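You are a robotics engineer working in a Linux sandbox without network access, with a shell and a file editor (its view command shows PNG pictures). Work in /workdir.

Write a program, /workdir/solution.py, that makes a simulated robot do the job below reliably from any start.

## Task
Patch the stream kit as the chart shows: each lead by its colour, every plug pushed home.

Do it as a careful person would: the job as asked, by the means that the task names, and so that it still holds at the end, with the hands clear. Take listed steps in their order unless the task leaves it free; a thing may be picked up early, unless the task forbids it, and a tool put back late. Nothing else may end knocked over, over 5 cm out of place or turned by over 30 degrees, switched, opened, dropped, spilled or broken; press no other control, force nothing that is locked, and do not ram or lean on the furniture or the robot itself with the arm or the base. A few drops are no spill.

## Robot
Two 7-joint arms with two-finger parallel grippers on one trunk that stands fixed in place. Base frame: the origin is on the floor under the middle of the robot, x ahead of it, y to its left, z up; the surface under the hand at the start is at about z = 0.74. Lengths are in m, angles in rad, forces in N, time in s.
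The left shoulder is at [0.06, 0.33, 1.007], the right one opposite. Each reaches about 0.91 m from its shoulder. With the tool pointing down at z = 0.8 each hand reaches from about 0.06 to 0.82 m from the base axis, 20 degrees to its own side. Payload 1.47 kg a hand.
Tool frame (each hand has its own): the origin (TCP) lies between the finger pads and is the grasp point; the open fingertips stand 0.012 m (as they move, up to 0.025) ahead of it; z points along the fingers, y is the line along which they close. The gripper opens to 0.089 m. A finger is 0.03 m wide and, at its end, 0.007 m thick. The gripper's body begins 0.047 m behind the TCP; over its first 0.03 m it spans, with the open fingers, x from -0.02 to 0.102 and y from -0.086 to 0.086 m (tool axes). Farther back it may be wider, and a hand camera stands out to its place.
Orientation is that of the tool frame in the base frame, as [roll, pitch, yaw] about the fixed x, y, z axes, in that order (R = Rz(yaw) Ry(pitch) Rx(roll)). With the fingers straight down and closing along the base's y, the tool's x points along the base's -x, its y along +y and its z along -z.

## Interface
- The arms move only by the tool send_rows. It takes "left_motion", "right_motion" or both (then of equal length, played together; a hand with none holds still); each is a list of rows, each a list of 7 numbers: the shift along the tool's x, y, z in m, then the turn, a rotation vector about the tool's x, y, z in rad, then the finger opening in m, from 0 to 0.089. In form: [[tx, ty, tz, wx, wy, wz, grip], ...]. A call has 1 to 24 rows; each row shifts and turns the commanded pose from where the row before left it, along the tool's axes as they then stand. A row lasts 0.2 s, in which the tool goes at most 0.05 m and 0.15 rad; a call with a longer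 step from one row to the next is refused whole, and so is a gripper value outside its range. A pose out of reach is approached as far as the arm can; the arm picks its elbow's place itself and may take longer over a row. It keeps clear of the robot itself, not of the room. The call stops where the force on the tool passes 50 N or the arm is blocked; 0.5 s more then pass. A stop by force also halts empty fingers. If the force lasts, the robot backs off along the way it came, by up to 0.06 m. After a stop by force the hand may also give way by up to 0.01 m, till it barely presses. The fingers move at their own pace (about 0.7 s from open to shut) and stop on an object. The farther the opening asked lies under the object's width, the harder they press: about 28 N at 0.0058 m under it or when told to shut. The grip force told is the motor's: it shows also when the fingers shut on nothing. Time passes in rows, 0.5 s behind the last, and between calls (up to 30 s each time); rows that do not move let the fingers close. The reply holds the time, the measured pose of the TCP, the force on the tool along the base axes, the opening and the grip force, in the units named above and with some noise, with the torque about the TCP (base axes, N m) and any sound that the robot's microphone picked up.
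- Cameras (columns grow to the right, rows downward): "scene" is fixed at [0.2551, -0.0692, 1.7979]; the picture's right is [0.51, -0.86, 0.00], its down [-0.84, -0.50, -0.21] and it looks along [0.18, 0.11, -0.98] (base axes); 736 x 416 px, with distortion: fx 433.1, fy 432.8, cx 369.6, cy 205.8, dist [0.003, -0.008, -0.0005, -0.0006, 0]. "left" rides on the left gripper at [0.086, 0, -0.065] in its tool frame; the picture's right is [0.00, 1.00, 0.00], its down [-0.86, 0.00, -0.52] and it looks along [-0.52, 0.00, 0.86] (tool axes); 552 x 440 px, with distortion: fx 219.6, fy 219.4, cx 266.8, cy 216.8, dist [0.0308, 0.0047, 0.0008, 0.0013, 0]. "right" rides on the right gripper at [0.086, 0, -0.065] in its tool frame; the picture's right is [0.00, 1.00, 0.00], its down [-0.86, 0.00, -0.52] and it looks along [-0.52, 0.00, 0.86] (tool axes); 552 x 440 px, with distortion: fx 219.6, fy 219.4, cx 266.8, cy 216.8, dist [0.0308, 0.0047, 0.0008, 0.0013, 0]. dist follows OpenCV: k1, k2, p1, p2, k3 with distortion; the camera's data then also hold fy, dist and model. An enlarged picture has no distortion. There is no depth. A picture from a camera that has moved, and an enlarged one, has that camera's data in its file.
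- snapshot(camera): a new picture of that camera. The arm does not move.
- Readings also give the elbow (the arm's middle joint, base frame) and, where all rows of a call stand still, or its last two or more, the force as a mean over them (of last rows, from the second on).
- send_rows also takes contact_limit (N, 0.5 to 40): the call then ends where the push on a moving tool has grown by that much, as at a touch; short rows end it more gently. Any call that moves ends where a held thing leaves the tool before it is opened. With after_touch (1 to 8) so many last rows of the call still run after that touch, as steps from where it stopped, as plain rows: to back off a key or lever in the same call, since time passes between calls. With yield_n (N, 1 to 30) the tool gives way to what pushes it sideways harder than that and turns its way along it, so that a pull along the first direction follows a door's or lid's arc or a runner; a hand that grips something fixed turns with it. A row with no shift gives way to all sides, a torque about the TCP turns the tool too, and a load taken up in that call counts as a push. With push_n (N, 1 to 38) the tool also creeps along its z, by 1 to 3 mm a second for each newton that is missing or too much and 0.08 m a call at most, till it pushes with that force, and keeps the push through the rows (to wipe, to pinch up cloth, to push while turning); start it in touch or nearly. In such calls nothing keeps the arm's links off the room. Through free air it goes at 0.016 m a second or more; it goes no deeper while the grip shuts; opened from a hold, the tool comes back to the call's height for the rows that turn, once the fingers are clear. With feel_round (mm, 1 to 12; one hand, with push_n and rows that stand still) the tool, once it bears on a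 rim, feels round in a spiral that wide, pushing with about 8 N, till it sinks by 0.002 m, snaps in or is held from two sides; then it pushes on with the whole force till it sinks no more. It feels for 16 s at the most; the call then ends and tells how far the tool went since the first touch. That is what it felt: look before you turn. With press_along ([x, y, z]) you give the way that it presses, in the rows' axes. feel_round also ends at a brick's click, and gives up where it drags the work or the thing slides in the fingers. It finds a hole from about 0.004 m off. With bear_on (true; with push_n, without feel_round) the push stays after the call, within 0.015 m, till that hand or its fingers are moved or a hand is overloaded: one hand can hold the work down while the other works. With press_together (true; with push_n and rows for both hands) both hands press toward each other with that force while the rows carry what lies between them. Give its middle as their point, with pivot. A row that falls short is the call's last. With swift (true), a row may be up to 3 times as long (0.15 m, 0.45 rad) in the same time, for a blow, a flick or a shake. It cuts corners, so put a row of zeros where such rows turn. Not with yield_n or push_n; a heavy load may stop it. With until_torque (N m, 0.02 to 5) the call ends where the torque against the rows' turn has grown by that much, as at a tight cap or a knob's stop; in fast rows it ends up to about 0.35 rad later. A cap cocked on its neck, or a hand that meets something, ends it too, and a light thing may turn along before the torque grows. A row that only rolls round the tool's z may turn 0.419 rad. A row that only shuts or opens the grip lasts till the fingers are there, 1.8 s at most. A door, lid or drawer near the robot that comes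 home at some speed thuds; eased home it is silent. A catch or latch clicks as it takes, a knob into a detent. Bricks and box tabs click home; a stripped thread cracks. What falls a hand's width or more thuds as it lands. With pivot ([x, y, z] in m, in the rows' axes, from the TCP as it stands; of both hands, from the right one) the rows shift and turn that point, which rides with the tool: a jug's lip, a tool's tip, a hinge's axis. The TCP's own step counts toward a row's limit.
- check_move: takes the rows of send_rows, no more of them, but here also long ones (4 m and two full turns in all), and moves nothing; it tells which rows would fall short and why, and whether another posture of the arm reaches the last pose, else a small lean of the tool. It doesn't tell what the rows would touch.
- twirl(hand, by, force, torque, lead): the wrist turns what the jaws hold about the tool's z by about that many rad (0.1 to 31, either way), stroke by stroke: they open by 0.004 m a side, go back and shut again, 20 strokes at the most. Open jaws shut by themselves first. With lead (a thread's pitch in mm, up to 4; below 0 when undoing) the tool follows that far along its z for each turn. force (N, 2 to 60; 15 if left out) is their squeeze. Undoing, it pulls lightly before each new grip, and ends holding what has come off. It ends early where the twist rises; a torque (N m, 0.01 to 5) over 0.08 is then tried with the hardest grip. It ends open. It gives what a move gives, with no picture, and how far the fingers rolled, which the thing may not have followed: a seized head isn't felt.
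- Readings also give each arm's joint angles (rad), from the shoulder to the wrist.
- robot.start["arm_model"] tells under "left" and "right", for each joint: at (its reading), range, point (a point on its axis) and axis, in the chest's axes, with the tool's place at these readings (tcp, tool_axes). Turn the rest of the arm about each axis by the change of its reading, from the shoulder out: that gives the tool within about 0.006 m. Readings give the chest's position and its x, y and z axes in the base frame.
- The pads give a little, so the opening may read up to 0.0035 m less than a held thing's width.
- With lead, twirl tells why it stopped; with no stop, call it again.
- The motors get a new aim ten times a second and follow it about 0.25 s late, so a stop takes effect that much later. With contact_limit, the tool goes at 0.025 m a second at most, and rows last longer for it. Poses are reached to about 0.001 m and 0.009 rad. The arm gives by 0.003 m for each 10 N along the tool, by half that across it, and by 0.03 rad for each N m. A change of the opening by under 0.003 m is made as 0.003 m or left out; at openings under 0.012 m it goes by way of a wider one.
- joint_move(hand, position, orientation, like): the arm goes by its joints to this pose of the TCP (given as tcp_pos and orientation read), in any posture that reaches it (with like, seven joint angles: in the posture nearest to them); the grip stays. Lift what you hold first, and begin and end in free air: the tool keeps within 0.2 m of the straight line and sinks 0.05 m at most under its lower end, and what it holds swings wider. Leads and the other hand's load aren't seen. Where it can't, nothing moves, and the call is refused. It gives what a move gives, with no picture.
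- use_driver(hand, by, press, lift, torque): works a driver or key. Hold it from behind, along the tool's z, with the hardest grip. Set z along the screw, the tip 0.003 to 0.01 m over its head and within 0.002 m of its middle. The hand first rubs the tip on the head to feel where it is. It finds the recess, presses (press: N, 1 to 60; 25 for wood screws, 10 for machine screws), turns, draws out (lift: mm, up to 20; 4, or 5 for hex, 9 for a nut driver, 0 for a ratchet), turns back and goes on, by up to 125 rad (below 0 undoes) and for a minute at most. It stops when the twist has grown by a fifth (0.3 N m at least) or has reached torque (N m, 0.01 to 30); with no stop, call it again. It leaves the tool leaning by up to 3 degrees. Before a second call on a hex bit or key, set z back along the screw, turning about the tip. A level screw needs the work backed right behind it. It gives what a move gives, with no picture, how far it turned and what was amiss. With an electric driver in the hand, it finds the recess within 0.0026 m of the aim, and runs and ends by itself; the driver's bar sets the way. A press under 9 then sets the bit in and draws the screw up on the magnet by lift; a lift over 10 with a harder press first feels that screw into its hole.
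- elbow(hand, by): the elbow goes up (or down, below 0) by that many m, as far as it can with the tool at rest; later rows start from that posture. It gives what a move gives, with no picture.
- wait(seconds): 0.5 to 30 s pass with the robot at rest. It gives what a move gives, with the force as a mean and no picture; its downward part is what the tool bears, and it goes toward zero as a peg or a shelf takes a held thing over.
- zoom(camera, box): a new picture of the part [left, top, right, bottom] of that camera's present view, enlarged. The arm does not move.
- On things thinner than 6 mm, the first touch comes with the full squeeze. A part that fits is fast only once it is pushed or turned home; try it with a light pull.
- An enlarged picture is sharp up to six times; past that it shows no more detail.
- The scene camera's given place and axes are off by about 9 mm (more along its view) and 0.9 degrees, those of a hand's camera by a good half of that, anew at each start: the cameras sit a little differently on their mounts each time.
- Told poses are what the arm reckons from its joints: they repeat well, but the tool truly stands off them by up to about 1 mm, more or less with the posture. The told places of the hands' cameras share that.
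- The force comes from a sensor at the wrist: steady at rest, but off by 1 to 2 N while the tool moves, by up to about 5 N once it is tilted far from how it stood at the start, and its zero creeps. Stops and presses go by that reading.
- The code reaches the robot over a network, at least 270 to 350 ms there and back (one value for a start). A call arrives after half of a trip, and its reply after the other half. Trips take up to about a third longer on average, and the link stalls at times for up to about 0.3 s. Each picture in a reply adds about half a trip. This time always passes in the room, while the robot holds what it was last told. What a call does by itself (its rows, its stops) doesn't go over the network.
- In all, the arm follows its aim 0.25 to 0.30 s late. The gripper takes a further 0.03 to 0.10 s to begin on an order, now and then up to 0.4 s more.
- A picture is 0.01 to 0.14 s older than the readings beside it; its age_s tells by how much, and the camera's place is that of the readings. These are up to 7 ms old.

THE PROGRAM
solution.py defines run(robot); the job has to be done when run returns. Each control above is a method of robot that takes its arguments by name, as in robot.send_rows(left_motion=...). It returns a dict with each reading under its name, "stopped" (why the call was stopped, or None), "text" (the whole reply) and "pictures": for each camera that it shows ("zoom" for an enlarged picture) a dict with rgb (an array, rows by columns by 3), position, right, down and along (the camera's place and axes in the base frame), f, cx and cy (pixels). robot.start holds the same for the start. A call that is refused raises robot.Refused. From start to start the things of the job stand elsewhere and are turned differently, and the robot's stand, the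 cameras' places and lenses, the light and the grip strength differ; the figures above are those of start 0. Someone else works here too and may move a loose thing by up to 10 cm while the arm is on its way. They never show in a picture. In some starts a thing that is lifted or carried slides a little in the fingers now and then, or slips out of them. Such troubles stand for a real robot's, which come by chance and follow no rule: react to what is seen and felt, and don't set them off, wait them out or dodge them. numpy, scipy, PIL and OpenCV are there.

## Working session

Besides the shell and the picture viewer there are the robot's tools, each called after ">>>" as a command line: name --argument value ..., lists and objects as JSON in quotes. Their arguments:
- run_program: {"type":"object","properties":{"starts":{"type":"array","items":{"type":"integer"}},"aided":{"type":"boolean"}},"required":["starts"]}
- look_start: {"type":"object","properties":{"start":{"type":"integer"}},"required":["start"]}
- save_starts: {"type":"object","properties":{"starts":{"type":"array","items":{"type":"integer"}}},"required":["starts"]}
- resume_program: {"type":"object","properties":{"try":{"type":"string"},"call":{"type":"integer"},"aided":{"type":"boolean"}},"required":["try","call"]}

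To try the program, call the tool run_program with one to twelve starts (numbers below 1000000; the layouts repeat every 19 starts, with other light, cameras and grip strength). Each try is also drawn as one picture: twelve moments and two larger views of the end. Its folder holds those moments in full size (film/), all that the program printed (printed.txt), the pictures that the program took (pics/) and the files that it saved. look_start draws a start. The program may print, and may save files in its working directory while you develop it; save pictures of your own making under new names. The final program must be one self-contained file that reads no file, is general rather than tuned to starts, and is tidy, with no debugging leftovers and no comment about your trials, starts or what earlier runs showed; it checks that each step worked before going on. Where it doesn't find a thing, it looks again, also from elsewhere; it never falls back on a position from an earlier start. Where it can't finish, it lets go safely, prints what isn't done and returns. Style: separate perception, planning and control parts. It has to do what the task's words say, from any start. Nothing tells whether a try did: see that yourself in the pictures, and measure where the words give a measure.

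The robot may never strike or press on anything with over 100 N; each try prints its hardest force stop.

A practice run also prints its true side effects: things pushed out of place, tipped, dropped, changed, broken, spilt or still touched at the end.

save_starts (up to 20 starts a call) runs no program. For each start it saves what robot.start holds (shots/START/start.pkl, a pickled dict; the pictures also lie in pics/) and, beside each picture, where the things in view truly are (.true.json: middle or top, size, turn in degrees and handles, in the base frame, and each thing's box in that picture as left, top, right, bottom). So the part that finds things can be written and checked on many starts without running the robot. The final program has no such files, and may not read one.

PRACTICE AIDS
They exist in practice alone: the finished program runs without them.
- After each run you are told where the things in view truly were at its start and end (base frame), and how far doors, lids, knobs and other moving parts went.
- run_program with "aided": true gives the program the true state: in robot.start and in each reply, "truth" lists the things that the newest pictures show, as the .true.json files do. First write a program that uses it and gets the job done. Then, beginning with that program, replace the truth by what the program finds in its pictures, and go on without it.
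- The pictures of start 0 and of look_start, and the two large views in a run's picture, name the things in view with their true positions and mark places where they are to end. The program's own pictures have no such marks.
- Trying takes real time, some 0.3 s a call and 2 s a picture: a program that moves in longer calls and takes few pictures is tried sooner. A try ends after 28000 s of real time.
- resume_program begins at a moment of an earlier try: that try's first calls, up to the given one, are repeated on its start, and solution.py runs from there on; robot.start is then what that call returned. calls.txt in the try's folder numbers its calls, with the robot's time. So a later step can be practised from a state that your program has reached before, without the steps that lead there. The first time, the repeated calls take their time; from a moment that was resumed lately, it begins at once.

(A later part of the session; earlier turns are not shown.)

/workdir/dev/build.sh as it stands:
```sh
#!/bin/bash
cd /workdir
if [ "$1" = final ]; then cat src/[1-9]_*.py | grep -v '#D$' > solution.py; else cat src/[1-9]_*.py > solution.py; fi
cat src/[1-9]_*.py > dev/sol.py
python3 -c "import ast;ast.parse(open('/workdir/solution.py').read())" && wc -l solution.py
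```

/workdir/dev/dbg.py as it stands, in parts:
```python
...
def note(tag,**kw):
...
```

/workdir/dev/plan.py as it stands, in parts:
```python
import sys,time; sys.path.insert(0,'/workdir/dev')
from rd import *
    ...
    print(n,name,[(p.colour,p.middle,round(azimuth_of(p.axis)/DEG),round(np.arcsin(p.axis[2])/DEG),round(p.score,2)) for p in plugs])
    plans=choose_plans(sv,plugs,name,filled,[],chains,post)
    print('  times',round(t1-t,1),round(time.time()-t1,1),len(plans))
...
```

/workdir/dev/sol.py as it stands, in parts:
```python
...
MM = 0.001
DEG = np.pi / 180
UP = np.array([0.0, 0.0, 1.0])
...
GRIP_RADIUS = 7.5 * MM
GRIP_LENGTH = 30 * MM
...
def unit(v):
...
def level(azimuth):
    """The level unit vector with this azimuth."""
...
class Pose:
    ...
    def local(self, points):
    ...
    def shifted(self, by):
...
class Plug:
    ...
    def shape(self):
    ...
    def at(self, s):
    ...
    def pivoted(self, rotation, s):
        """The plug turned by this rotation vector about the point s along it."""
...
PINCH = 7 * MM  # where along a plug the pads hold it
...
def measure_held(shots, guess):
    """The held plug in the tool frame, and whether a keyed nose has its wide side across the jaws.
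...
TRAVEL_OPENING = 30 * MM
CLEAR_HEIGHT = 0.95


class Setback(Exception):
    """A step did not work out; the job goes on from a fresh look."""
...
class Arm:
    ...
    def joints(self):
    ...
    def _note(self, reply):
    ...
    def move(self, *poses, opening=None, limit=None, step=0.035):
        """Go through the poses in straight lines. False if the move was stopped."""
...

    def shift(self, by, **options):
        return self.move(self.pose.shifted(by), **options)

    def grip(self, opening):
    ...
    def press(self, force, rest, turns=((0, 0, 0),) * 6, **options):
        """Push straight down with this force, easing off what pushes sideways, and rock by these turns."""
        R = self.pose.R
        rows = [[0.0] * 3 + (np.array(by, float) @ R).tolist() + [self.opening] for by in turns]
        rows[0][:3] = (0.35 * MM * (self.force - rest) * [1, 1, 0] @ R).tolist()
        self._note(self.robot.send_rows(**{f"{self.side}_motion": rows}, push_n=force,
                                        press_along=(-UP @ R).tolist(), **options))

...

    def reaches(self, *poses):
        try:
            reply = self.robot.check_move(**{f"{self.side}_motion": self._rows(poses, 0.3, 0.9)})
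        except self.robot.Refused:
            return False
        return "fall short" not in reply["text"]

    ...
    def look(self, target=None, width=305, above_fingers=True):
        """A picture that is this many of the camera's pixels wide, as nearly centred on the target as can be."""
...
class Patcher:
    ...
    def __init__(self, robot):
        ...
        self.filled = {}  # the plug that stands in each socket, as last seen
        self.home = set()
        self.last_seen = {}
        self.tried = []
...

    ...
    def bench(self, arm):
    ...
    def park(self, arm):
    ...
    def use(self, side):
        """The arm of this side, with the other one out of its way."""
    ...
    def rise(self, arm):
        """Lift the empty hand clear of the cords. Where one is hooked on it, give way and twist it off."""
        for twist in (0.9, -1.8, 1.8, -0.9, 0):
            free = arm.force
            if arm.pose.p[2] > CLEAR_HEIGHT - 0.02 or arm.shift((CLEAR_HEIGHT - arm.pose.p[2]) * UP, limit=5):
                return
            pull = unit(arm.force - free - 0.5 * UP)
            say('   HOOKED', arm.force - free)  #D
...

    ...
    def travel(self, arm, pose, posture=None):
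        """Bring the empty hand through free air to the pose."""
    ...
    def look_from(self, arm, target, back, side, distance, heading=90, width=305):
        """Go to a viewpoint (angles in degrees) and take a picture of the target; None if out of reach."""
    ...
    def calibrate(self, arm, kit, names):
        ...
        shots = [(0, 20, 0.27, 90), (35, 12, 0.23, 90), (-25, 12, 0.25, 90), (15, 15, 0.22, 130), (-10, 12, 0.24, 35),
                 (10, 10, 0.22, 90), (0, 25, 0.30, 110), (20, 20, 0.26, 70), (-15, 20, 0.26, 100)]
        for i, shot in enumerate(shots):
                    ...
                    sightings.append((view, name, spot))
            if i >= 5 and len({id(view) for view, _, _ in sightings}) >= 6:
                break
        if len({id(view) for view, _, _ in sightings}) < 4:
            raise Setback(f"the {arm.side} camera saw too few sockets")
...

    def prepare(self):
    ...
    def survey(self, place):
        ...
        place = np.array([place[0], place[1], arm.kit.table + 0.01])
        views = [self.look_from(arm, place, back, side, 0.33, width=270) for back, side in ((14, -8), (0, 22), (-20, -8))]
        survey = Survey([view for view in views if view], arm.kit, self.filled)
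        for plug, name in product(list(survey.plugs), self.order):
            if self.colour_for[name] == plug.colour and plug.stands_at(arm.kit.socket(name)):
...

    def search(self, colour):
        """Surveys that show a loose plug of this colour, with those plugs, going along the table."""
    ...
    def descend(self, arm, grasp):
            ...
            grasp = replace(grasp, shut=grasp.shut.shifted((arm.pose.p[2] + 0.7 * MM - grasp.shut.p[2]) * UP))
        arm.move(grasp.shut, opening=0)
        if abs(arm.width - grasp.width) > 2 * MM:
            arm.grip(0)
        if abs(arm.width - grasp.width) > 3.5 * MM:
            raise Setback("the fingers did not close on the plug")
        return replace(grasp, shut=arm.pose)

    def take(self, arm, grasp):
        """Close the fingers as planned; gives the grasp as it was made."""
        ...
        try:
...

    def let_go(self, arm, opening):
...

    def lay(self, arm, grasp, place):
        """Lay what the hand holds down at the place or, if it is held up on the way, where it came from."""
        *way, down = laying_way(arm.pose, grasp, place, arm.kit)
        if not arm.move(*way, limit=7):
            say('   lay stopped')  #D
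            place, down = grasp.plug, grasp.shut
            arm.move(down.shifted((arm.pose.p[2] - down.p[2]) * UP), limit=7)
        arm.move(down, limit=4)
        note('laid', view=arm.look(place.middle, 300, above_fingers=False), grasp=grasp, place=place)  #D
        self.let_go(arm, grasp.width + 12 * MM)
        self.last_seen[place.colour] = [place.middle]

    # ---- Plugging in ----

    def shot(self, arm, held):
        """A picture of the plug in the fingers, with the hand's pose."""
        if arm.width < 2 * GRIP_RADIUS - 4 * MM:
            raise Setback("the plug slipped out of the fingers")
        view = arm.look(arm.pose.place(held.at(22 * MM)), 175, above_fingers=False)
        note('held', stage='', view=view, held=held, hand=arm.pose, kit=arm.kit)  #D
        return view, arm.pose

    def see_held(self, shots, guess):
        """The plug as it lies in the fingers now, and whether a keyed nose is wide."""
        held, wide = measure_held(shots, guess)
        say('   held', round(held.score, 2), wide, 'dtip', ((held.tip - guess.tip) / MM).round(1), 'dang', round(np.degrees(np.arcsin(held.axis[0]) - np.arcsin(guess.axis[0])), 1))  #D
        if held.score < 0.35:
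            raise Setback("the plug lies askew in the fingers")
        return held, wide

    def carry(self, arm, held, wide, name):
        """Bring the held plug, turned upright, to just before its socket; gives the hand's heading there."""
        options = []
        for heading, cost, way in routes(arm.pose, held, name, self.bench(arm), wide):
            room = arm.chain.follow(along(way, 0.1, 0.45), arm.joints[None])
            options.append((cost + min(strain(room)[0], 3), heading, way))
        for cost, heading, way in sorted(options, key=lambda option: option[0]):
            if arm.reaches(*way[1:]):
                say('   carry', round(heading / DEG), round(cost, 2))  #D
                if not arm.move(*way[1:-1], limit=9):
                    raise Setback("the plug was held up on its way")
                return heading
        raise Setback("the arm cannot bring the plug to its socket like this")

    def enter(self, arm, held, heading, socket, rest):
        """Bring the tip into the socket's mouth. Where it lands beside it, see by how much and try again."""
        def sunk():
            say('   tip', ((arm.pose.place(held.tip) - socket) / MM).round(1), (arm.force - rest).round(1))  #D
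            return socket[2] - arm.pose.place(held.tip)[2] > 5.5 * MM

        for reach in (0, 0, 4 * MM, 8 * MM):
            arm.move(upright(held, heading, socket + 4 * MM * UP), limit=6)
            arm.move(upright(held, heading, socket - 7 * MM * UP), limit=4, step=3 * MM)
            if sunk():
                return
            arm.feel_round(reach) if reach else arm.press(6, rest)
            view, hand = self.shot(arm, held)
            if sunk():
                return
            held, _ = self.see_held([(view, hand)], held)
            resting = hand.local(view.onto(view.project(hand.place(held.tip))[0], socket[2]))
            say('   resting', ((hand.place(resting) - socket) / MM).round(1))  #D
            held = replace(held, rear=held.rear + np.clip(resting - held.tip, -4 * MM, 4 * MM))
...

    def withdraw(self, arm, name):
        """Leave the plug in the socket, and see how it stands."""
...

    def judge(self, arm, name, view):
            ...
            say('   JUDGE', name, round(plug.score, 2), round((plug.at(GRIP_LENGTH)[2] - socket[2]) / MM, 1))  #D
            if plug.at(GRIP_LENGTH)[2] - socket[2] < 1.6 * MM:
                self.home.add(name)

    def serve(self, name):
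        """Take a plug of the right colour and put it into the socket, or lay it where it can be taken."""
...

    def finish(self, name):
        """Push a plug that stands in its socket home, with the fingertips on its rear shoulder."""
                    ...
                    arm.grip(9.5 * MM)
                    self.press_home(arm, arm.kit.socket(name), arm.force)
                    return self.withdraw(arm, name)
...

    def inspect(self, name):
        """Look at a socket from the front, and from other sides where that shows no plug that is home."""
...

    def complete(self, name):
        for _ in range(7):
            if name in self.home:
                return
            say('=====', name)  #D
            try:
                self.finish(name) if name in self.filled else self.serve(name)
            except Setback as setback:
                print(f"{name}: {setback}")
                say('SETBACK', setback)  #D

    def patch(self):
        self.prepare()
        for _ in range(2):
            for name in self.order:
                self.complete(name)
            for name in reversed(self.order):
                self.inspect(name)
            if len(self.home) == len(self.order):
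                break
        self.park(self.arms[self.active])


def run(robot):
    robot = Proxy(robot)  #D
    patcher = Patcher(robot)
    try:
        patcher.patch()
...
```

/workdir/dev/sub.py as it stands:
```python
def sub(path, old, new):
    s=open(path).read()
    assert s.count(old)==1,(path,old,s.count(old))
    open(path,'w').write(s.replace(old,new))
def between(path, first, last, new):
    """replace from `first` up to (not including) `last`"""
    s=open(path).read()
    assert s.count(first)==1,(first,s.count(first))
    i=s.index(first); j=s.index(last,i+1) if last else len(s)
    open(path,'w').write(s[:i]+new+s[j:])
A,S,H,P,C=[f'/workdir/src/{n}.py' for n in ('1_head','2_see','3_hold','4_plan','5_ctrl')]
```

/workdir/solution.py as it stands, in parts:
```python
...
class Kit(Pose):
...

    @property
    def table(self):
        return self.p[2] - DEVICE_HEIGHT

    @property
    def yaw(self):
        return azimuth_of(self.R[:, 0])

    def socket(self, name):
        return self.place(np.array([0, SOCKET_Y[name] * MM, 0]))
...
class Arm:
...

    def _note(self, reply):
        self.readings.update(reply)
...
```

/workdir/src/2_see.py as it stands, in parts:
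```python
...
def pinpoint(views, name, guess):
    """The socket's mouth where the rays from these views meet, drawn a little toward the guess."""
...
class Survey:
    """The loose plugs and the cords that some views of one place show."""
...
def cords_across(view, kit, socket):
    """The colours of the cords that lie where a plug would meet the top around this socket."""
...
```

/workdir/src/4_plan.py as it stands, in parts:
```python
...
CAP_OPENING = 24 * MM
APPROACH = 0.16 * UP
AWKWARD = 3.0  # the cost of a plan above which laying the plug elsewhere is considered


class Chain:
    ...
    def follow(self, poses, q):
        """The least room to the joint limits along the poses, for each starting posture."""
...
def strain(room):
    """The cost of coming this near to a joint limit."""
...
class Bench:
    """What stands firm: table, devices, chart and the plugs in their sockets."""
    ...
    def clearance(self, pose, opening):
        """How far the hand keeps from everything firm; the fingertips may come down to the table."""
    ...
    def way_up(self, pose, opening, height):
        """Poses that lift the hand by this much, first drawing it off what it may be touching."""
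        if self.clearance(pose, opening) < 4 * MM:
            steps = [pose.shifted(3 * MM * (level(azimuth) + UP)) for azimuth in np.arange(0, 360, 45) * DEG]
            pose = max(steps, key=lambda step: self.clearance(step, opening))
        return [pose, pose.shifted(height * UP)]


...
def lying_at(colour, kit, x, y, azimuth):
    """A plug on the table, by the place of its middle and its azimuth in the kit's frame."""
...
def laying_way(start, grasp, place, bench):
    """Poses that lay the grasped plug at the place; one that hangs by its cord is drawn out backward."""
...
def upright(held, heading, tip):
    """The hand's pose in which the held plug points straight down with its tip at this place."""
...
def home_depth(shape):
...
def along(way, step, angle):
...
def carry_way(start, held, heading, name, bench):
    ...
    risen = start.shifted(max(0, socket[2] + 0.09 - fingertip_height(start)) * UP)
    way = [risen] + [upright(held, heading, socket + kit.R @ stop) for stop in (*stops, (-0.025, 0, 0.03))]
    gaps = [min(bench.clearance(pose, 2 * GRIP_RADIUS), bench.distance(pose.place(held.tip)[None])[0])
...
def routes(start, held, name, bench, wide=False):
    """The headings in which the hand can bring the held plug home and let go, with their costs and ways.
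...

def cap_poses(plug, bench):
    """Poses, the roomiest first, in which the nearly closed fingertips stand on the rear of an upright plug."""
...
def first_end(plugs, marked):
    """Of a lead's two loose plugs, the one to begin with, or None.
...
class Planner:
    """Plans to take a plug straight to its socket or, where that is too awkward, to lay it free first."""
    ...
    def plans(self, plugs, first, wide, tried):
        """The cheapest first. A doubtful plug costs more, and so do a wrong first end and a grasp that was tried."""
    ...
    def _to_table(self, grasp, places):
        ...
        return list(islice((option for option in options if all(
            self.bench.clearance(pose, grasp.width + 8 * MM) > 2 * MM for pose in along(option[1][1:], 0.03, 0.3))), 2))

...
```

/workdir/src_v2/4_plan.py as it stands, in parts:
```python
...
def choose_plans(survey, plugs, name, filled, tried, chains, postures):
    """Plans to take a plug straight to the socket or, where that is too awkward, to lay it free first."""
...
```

```bash
cd /workdir; cat > /tmp/e.py <<'E'
import sys; sys.path.insert(0,'/workdir/dev')
from sub import *
sub(C,'''    def shift(self, by, **options):''','''    def draw(self, *poses, limit):
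        """Go through the poses gently. A load that comes off also stops a move, so each leg gets a second try."""
        return all(self.move(pose, limit=limit) or self.move(pose, limit=limit) for pose in poses)

    def shift(self, by, **options):''')
between(C,'''        self._note(self.robot.send_rows(**{f"{self.side}_motion": rows}, push_n=force,''','''    def reaches(''','''        return self._note(self.robot.send_rows(**{f"{self.side}_motion": rows}, push_n=force,
                                               press_along=(-UP @ R).tolist(), **options))

''')
sub(C,'''        self.home = set()
''','''        self.snapped = set()
        self.home = set()
        self.first_ends = {}
        self.nose_wide = False
''')
between(C,'''        for twist in (0.9, -1.8''','''            pull = unit(''','''        for twist in (0.9, -1.8, 1.8, -0.9, 0):
            free, height = arm.force, CLEAR_HEIGHT - arm.pose.p[2]
            if height < 0.02 or arm.draw(*self.bench(arm).way_up(arm.pose, arm.opening, height), limit=5):
                return
''')
sub(P,'''        if self.clearance(pose, opening) < 4 * MM:
            steps = [pose.shifted(3 * MM * (level(azimuth) + UP)) for azimuth in np.arange(0, 360, 45) * DEG]
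            pose = max(steps, key=lambda step: self.clearance(step, opening))
        return [pose, pose.shifted(height * UP)]
''','''        if self.clearance(pose, opening) > 4 * MM:
            return [pose.shifted(height * UP)]
        steps = [pose.shifted(3 * MM * (level(azimuth) + UP)) for azimuth in np.arange(0, 360, 45) * DEG]
        aside = max(steps, key=lambda step: self.clearance(step, opening))
        return [aside, aside.shifted(height * UP)]
''')
sub(P,'''for pose in along(option[1][1:], 0.03, 0.3))), 2))''','''for pose in along(option[1][-3:], 0.03, 0.3))), 2))''')
sub(C,'''            if i >= 5 and len({id(view) for view, _, _ in sightings}) >= 6:
                break
''','')
sub(C,'''(10, 10, 0.22, 90), (0, 25, 0.30, 110), (20, 20, 0.26, 70), (-15, 20, 0.26, 100)]''','''(10, 10, 0.22, 90), (0, 25, 0.30, 110), (30, 10, 0.22, 95), (-15, 20, 0.26, 100)]''')
sub(C,'''        views = [self.look_from(arm, place, back, side, 0.33, width=270) for back, side in ((14, -8), (0, 22), (-20, -8))]
        survey = Survey([view for view in views if view], arm.kit, self.filled)
''','''        views = (self.look_from(arm, place, back, side, 0.33, width=270)
                 for back, side in ((14, -8), (0, 22), (-20, -8), (-2, -28), (-4, 8), (26, 8)))
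        survey = Survey(list(islice(filter(None, views), 3)), arm.kit, self.filled)
''')
between(C,'''        arm.move(grasp.shut, opening=0)''','''    def take(''','''        arm.move(grasp.shut, opening=0)
        if abs(arm.width - grasp.width) > 2 * MM:
            arm.grip(0)
        if not -3.5 * MM < arm.width - grasp.width < (7 if grasp.plug.shape.keyed else 3.5) * MM:
            raise Setback("the fingers did not close on the plug")
        return replace(grasp, shut=arm.pose)

''')
between(C,'''    def lay(self''','''    # ---- Plugging in''','''    def lay(self, arm, grasp, place):
        """Lay what the hand holds down at the place or, if it is held up on the way, where it came from."""
        *way, down = laying_way(arm.pose, grasp, place, self.bench(arm))
        if not arm.draw(*way, limit=6):
            say('   lay stopped')  #D
            place, down = grasp.plug, grasp.shut
            arm.draw(down.shifted((arm.pose.p[2] - down.p[2]) * UP), limit=6)
        arm.move(down, limit=4)
        note('laid', view=arm.look(place.middle, 300, above_fingers=False), grasp=grasp, place=place)  #D
        self.let_go(arm, arm.width + 13 * MM)
        self.last_seen[place.colour] = [place.middle]
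        return place

    def put_aside(self, arm, grasp):
        """Lay a plug that did not go in down again, in front of where the hand is now."""
        if arm.width < 2 * GRIP_RADIUS - 4 * MM:
            self.let_go(arm, TRAVEL_OPENING)
            return grasp.plug
        x, y, _ = arm.kit.local(arm.pose.p)
        places = [lying_at(grasp.plug.colour, arm.kit, -0.12, y + dy, 90 * DEG) for dy in (0, 0.06, -0.06) if x > -0.05]
        handy = (place for place in places if arm.reaches(*laying_way(arm.pose, grasp, place, self.bench(arm))))
        return self.lay(arm, grasp, next(handy, grasp.plug))

''')
between(C,'''    def see_held(''','''    def withdraw(''','''    def see_held(self, shots, guess):
        """The plug as it lies in the fingers now; notes which way a keyed nose is turned."""
        held, wide = measure_held(shots, guess)
        say('   held', round(held.score, 2), wide, 'dtip', ((held.tip - guess.tip) / MM).round(1), 'dang', round(np.degrees(np.arcsin(held.axis[0]) - np.arcsin(guess.axis[0])), 1))  #D
        return held, wide

    def carry(self, arm, held, name):
        """Bring the held plug, turned upright, to just before its socket; gives the hand's heading there."""
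        options = []
        for cost, heading, way in routes(arm.pose, held, name, self.bench(arm), self.nose_wide):
            room = arm.chain.follow(along(way, 0.1, 0.45), arm.joints[None])
            options.append((cost + min(strain(room)[0], 3), heading, way))
        for cost, heading, way in sorted(options, key=lambda option: option[0]):
            if arm.reaches(*way[1:]):
                say('   carry', round(heading / DEG), round(cost, 2))  #D
                if not arm.move(*way[1:-1], limit=9):
                    raise Setback("the plug was held up on its way")
                return heading
        raise Setback("the arm cannot bring the plug to its socket like this")

    def sight(self, arm, guess, heading, name):
        """Bring the plug over its socket; gives the plug in the fingers and the socket, as seen on the way."""
        socket = arm.kit.socket(name)
        shots, views = [self.shot(arm, guess)], [arm.look(socket, 100, above_fingers=False)]
        arm.draw(upright(guess, heading, socket + 22 * MM * UP), upright(guess, heading, socket + 12 * MM * UP), limit=7)
        shots.append(self.shot(arm, guess))
        held, _ = self.see_held(shots, guess)
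        if held.score < 0.3:
            raise Setback("the plug lies askew in the fingers")
        socket, seen = pinpoint(views + [shots[-1][0]], name, socket)
        say('   socket off', (socket - arm.kit.socket(name)) / MM, seen, cords_across(shots[-1][0], arm.kit, socket))  #D
        return held, socket

    def touch(self, arm, held, heading, spot, rest):
        """Set the tip down lightly at this spot on the devices' top; gives how far below the spot it gets."""
        def depth():
            return spot[2] - arm.pose.place(held.tip)[2]

        arm.draw(upright(held, heading, spot + 5 * MM * UP), limit=6)
        arm.move(upright(held, heading, spot - 7 * MM * UP), limit=4, step=3 * MM)
        if depth() < 6 * MM:
            arm.press(5, rest)
        say('   tip', ((arm.pose.place(held.tip) - spot) / MM).round(1), (arm.force - rest).round(1))  #D
        return depth()

    def enter(self, arm, held, heading, socket, rest):
        """Feel for the socket's mouth with the tip; gives the plug in the fingers as it went in, or None.

        A keyed nose sinks only a little, so the top is touched first. That also tells how far from the
        camera the tip is. A plug that misses has most likely swung in the fingers.
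        """
        if held.shape.keyed:
            sunk = self.touch(arm, held, heading, socket - 15 * MM * arm.kit.R[:, 0], rest)
            ray = unit(held.tip - arm.mount.p)
            if abs(sunk) < 3.5 * MM:
                held = replace(held, rear=held.rear - sunk * ray / (ray @ held.axis))
            arm.shift(6 * MM * UP)
        for swing, aside in PROBES:
            trial = held.pivoted(np.array([0, swing, 0]), PINCH)
            spot = socket + aside * level(heading + 90 * DEG)
            if self.touch(arm, trial, heading, spot, rest) > (2.2 if held.shape.keyed else 5) * MM:
                say('   entered', round(swing / DEG), aside)  #D
                return trial
            arm.shift(6 * MM * UP)
        return None

    def press_home(self, arm, name, rest, most, lowest):
        """Push ever harder, and at last rock the plug, until it snaps in; then take the load off again.

        A hand that gets below the lowest height has slid along the plug.
        """
        def push(force, *turns, **options):
            going = arm.press(force, rest, *turns, **options)
            say('   push', force, len(turns), arm.force - rest, round((arm.pose.p[2] - lowest) / MM, 1), arm.snapped)  #D
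            return going and not arm.snapped and arm.pose.p[2] > lowest

        def rock(force, angle):
            pivot = arm.pose.local(arm.kit.socket(name) - 5 * MM * UP)
            return push(force, rocking_turns(angle), pivot=pivot.tolist())

        arm.snapped, force = False, 13
        for _ in range(20):
            before = arm.pose.p[2]
            if not push(force):
                break
            if before - arm.pose.p[2] < 1.2 * MM:
                if (force >= 28 and not rock(force - 5, 2 * DEG)) or (force == most and not rock(force, 4 * DEG)):
                    break
                if force == most:
                    break
                force += 5
        if arm.snapped:
            self.snapped.add(name)
        for _ in range(2):
            arm.press(2, rest)

    def plug_in(self, arm, grasp, name):
        """Bring the grasped plug to the socket and push it in."""
        arm.draw(*self.bench(arm).way_up(arm.pose, grasp.width, 0.06), limit=8)
        if arm.width > 2 * GRIP_RADIUS + 2 * MM:
            raise Setback("the plug lies askew in the fingers")
        guess = grasp.held
        held, wide = self.see_held([self.shot(arm, guess)], guess)
        if guess.shape.keyed:
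            self.nose_wide = wide
        heading = self.carry(arm, guess, name)
        for _ in range(2):
            held, socket = self.sight(arm, guess, heading, name)
            rest = arm.force
            held = self.enter(arm, held, heading, socket, rest)
            if held is not None:
                lowest = upright(held, heading, socket - (home_depth(held.shape) + 4 * MM) * UP).p[2]
                self.press_home(arm, name, rest, 33, lowest)
                note('athome', socket=socket, name=name, snapped=arm.snapped)  #D
                return
            arm.draw(upright(guess, heading, socket + arm.kit.R @ BEFORE_SOCKET), limit=7)
        raise Setback("the plug did not find the socket's mouth")

''')
sub(C,'''    def see_held(self, shots, guess):
        """The plug as it lies in the fingers now; notes which way a keyed nose is turned."""''','''    def see_held(self, shots, guess):
        """The plug as it lies in the fingers now, and whether a keyed nose is wide."""''')
sub(C,'''CLEAR_HEIGHT = 0.95
''','''CLEAR_HEIGHT = 0.95
PROBES = [(swing * DEG, aside * MM) for swing, aside in
          ((0, 0), (3, 0), (-3, 0), (6, 0), (-6, 0), (0, 1.6), (0, -1.6), (9, 0), (-9, 0))]
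''')
sub(P,'''APPROACH = 0.16 * UP
''','''APPROACH = 0.16 * UP
BEFORE_SOCKET = np.array([-0.025, 0, 0.03])
''')
sub(P,'''(*stops, (-0.025, 0, 0.03))''','''(*stops, BEFORE_SOCKET)''')
sub(P,'''def cap_poses(''','''def rocking_turns(angle):
    """Small turns that lean an upright plug over by this angle, once round, and back."""
    tilts = np.array([0 * UP, 0 * UP] + [angle * level(a) for a in np.linspace(0, 2 * np.pi, 13)] + [0 * UP, 0 * UP])
    return np.diff((tilts[:-1] + tilts[1:]) / 2, axis=0)


def cap_poses(''')
sub(C,'''            if plug.at(GRIP_LENGTH)[2] - socket[2] < 1.6 * MM:
                self.home.add(name)
''','''            if plug.at(GRIP_LENGTH)[2] - socket[2] < (3.5 if name in self.snapped else 1.2) * MM:
                self.home.add(name)
            else:
                self.snapped.discard(name)
''')
between(C,'''    def serve(''','''    def finish(''','''    def carry_out(self, arm, plan, name):
        """Take the plug and put it into the socket, or lay it down; gives it where it then lies, if it does."""
        grasp = self.take(arm, plan.grasp)
        if plan.place is not None:
            return self.lay(arm, grasp, plan.place)
        try:
            self.plug_in(arm, grasp, name)
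        except Setback as setback:
            print(f"{name}: {setback}")
            say('SETBACK', setback)  #D
            return self.put_aside(arm, grasp)
        self.withdraw(arm, name)
        return None

    def serve(self, name):
        """Find a plug of the right colour and carry out the best plan for it that an arm accepts."""
        colour = self.colour_for[name]
        chains = {side: arm.chain for side, arm in self.arms.items()}
        for survey, plugs in islice(self.search(colour), 2):
            if name in self.filled:
                return self.inspect(name)
            first = first_end(plugs, self.first_ends.get(colour))
            postures = {side: arm.joints for side, arm in self.arms.items()}
            planner = Planner(survey, Bench(survey.kit, self.filled), name, chains, postures)
            for plan in planner.plans(plugs, first, self.nose_wide, self.tried)[:8]:
                say('PLAN', plan.side, 'lay' if plan.place else 'plug', 'first' if first is plan.plug else 'only' if first is None else 'OUTER', plan.plug.middle, 'width', plan.grasp.width, 'slack', plan.grasp.slack, 'open', round(plan.grasp.opening, 3), 'angle', round(np.degrees(np.arcsin(plan.grasp.held.axis[0]))), 'cost', round(plan.grasp.cost, 2), round(plan.cost, 2), plan.posture.round(2), plan.place and plan.place.middle)  #D
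                arm, entry = self.use(plan.side), plan.grasp.entry
                if self.travel(arm, entry.shifted(APPROACH), plan.posture) and arm.reaches(entry, *plan.way):
                    laid = self.carry_out(arm, plan, name)
                    if first is not None:
                        self.first_ends[colour] = (laid if laid and plan.plug is first else first).middle
                    return None
        raise Setback("no plug could be taken")

''')
sub(C,'''self.press_home(arm, arm.kit.socket(name), arm.force)''','''self.press_home(arm, name, arm.force, 38, pose.p[2] - 0.04)''')
between(C,'''    def complete(''','''def run(''','''    def complete(self, name):
        """Work at one socket till its plug is home; give up for now when the same thing goes wrong thrice."""
        setbacks = []
        for _ in range(8):
            if name in self.home or any(setbacks.count(reason) > 2 for reason in setbacks):
                return
            say('=====', name)  #D
            try:
                self.finish(name) if name in self.filled else self.serve(name)
            except Setback as setback:
                setbacks.append(str(setback))
                print(f"{name}: {setback}")
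                say('SETBACK', setback)  #D

    def patch(self):
        self.prepare()
        for _ in range(2):
            for name in self.order:
                self.complete(name)
            for name in reversed(self.order):
                self.inspect(name)
            if len(self.home) == len(self.order):
                break
        self.park(self.arms[self.active])


''')
s=open('/workdir/dev/plan.py').read()
s=s.replace("plans=choose_plans(sv,plugs,name,filled,[],chains,post)","plans=Planner(sv,Bench(sv.kit,filled),name,chains,post).plans(plugs,first_end(plugs,None),bool(os.environ.get('WIDE')),[])")
open('/workdir/dev/plan.py','w').write(s)
E
python3 /tmp/e.py && dev/build.sh && python3 dev/plan.py 22.3 "51:MODEM NET" "208:SCREEN IN" "375:VIEW" "339:ENCODER IN"
```

```text
1775 solution.py
51 MODEM NET [('purple', array([ 0.339, -0.138,  0.748]), 107, 0, np.float64(0.96)), ('purple', array([ 0.384, -0.125,  0.748]), 106, 0, np.float64(0.96))]
  times 0.3 2.5 62
   right 1.34 0.1 spot [ 0.383 -0.123  0.755] slack 0.0 open 0.033 R [-0.245  0.831 -0.5  ] None [ 0.336 -0.026 -0.348  2.427  0.998  1.366 -2.422]
   right 1.37 0.26 spot [ 0.383 -0.124  0.754] slack 0.0 open 0.033 R [-0.226  0.766 -0.602] None [ 0.07  -0.096 -0.027  2.442  0.938  1.282 -2.333]
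   right 1.5 0.26 spot [ 0.383 -0.124  0.754] slack 0.0 open 0.033 R [-0.226  0.766 -0.602] None [ 1.499 -0.644 -1.363  2.508  0.377  0.907 -1.895]
   right 1.73 0.5 spot [ 0.383 -0.123  0.759] slack 0.0 open 0.033 R [-0.245  0.831 -0.5  ] None [ 0.364 -0.036 -0.376  2.426  0.994  1.369 -2.411]
208 SCREEN IN [('green', array([0.46 , 0.019, 0.748]), 85, 0, np.float64(0.93)), ('green', array([0.506, 0.015, 0.748]), 84, 0, np.float64(0.93))]
  times 0.4 4.9 137
   left 3.25 0.24 spot [0.506 0.016 0.741] slack 0.0 open 0.033 R [ 0.  0. -1.] (array([ 0.408, -0.015,  0.748]), 75) [ 0.524  0.287  0.1    1.798 -0.033  1.058 -1.036]
   left 3.25 0.24 spot [0.506 0.016 0.741] slack 0.0 open 0.033 R [-0. -0. -1.] (array([ 0.408, -0.015,  0.748]), 75) [ 0.661  0.286 -0.054  1.798  0.017  1.058  2.071]
   right 3.26 0.24 spot [0.506 0.016 0.741] slack 0.0 open 0.033 R [ 0.  0. -1.] (array([0.408, 0.015, 0.748]), 100) [ 0.573  0.35   0.1    1.709 -0.039  1.085  2.358]
   right 3.26 0.24 spot [0.506 0.016 0.741] slack 0.0 open 0.033 R [-0. -0. -1.] (array([0.408, 0.015, 0.748]), 100) [ 0.576  0.35   0.097  1.708 -0.038  1.085 -0.785]
375 SWITCHER VIEW [('green', array([0.522, 0.004, 0.748]), 98, 0, np.float64(0.93))]
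  times 0.2 0.8 16
   left 3.42 0.59 spot [0.521 0.016 0.741] slack 0.0 open 0.033 R [ 0. -0. -1.] (array([ 0.409, -0.026,  0.748]), 100) [ 0.7    0.327 -0.116  1.743  0.042  1.074  2.271]
   right 3.45 0.59 spot [0.521 0.016 0.741] slack 0.0 open 0.033 R [ 0. -0. -1.] (array([0.377, 0.034, 0.748]), 100) [ 0.568  0.39   0.091  1.651 -0.039  1.103 -1.032]
   right 3.48 0.59 spot [0.521 0.016 0.741] slack 0.0 open 0.033 R [ 0. -0. -1.] (array([ 0.409, -0.026,  0.748]), 100) [ 0.568  0.39   0.091  1.651 -0.039  1.103 -1.032]
   left 3.65 0.59 spot [0.521 0.016 0.741] slack 0.0 open 0.033 R [ 0. -0. -1.] (array([0.377, 0.034, 0.748]), 100) [ 0.7    0.327 -0.116  1.743  0.042  1.074  2.271]
339 ENCODER IN [('yellow', array([0.351, 0.169, 0.748]), 72, 0, np.float64(0.92)), ('yellow', array([0.394, 0.154, 0.748]), 71, 0, np.float64(0.91))]
  times 0.4 2.1 50
   left 0.67 0.24 spot [0.396 0.159 0.755] slack 0.0 open 0.033 R [ 0.278  0.82  -0.5  ] None [-0.875 -1.185  1.602  2.164  0.176  1.299  1.691]
   left 0.77 0.26 spot [0.395 0.158 0.754] slack 0.0 open 0.033 R [ 0.257  0.756 -0.602] None [ 0.716  0.142  0.247  2.142 -0.727  1.552  2.499]
   left 0.8 0.24 spot [0.396 0.159 0.755] slack 0.0 open 0.033 R [ 0.278  0.82  -0.5  ] None [ 0.764  0.226  0.243  2.099 -0.783  1.653  2.556]
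   left 0.88 0.26 spot [0.395 0.158 0.754] slack 0.0 open 0.033 R [ 0.257  0.756 -0.602] None [-0.857 -0.998  1.579  2.199  0.113  1.251  1.75 ]
```

View /workdir/v/a.png

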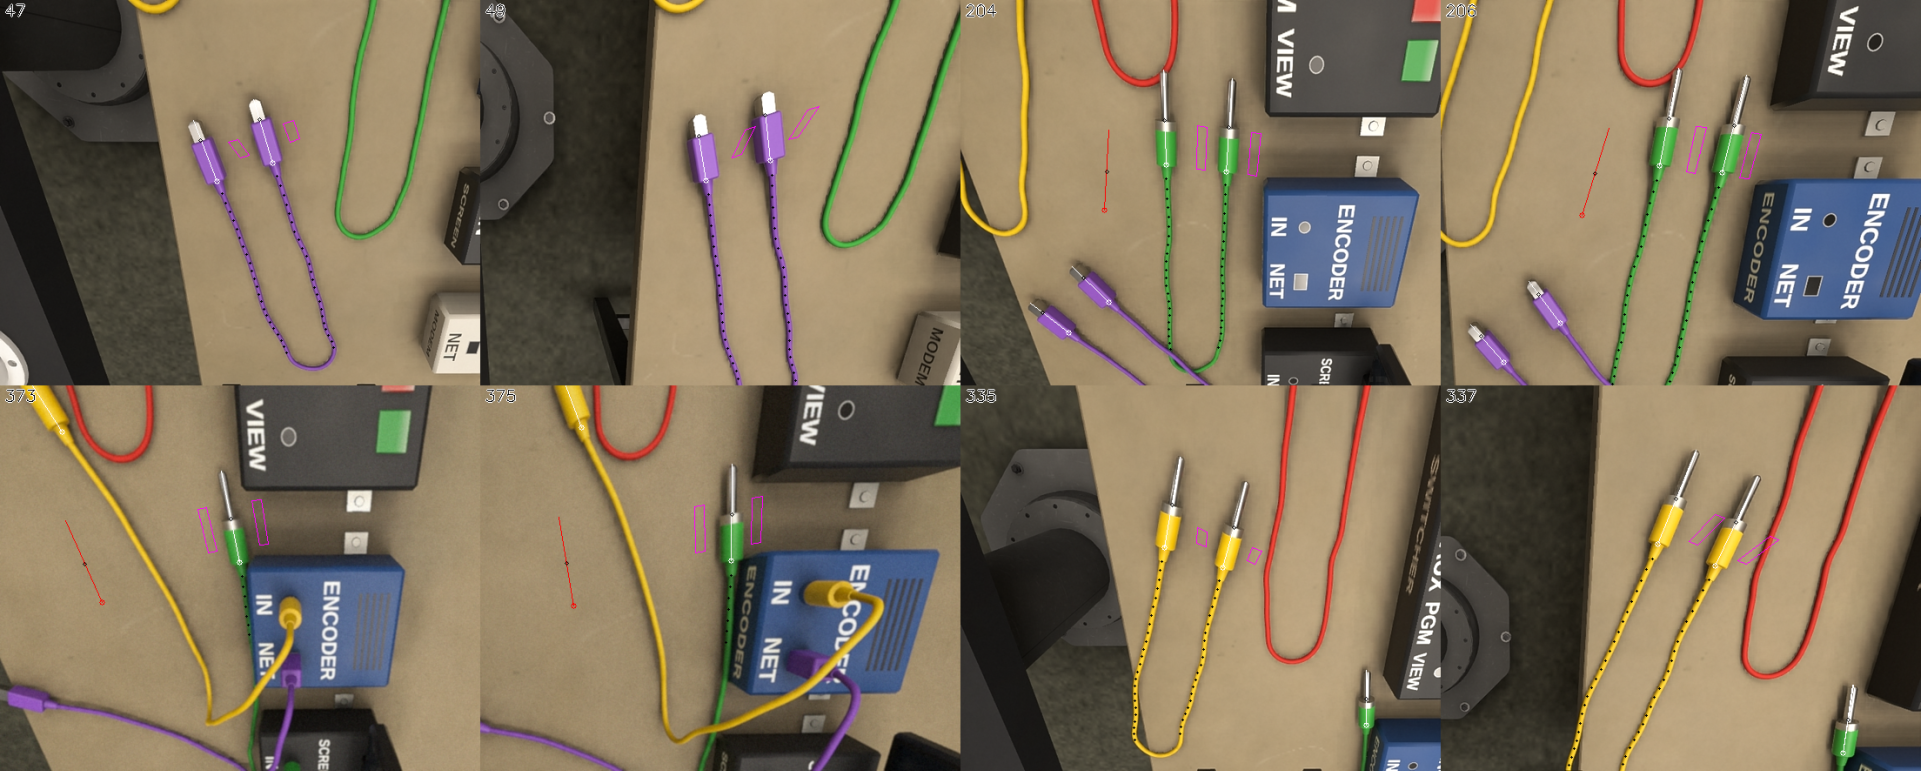

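```bash
cd /workdir; cat > /tmp/e.py <<'E'
import sys; sys.path.insert(0,'/workdir/dev')
from sub import *
sub(C,'''        if arm.width < 2 * GRIP_RADIUS - 4 * MM:
            raise Setback("the plug slipped out of the fingers")
        view =''','''        arm.check_hold()
        view =''')
sub(C,'''    def _note(self, reply):''','''    @property
    def holds_plug(self):
        return self.width > 2 * GRIP_RADIUS - 4 * MM

    def check_hold(self):
        if not self.holds_plug:
            raise Setback("the plug slipped out of the fingers")

    def _note(self, reply):''')
sub(C,'''        if arm.width < 2 * GRIP_RADIUS - 4 * MM:
            self.let_go(''','''        if not arm.holds_plug:
            self.let_go(''')
sub(C,'''        return depth()
''','''        arm.check_hold()
        return depth()
''')
E
python3 /tmp/e.py && dev/build.sh; python3 -m pyflakes solution.py 2>&1 | head
```

```text
1783 solution.py
python3.13: No module named pyflakes
```

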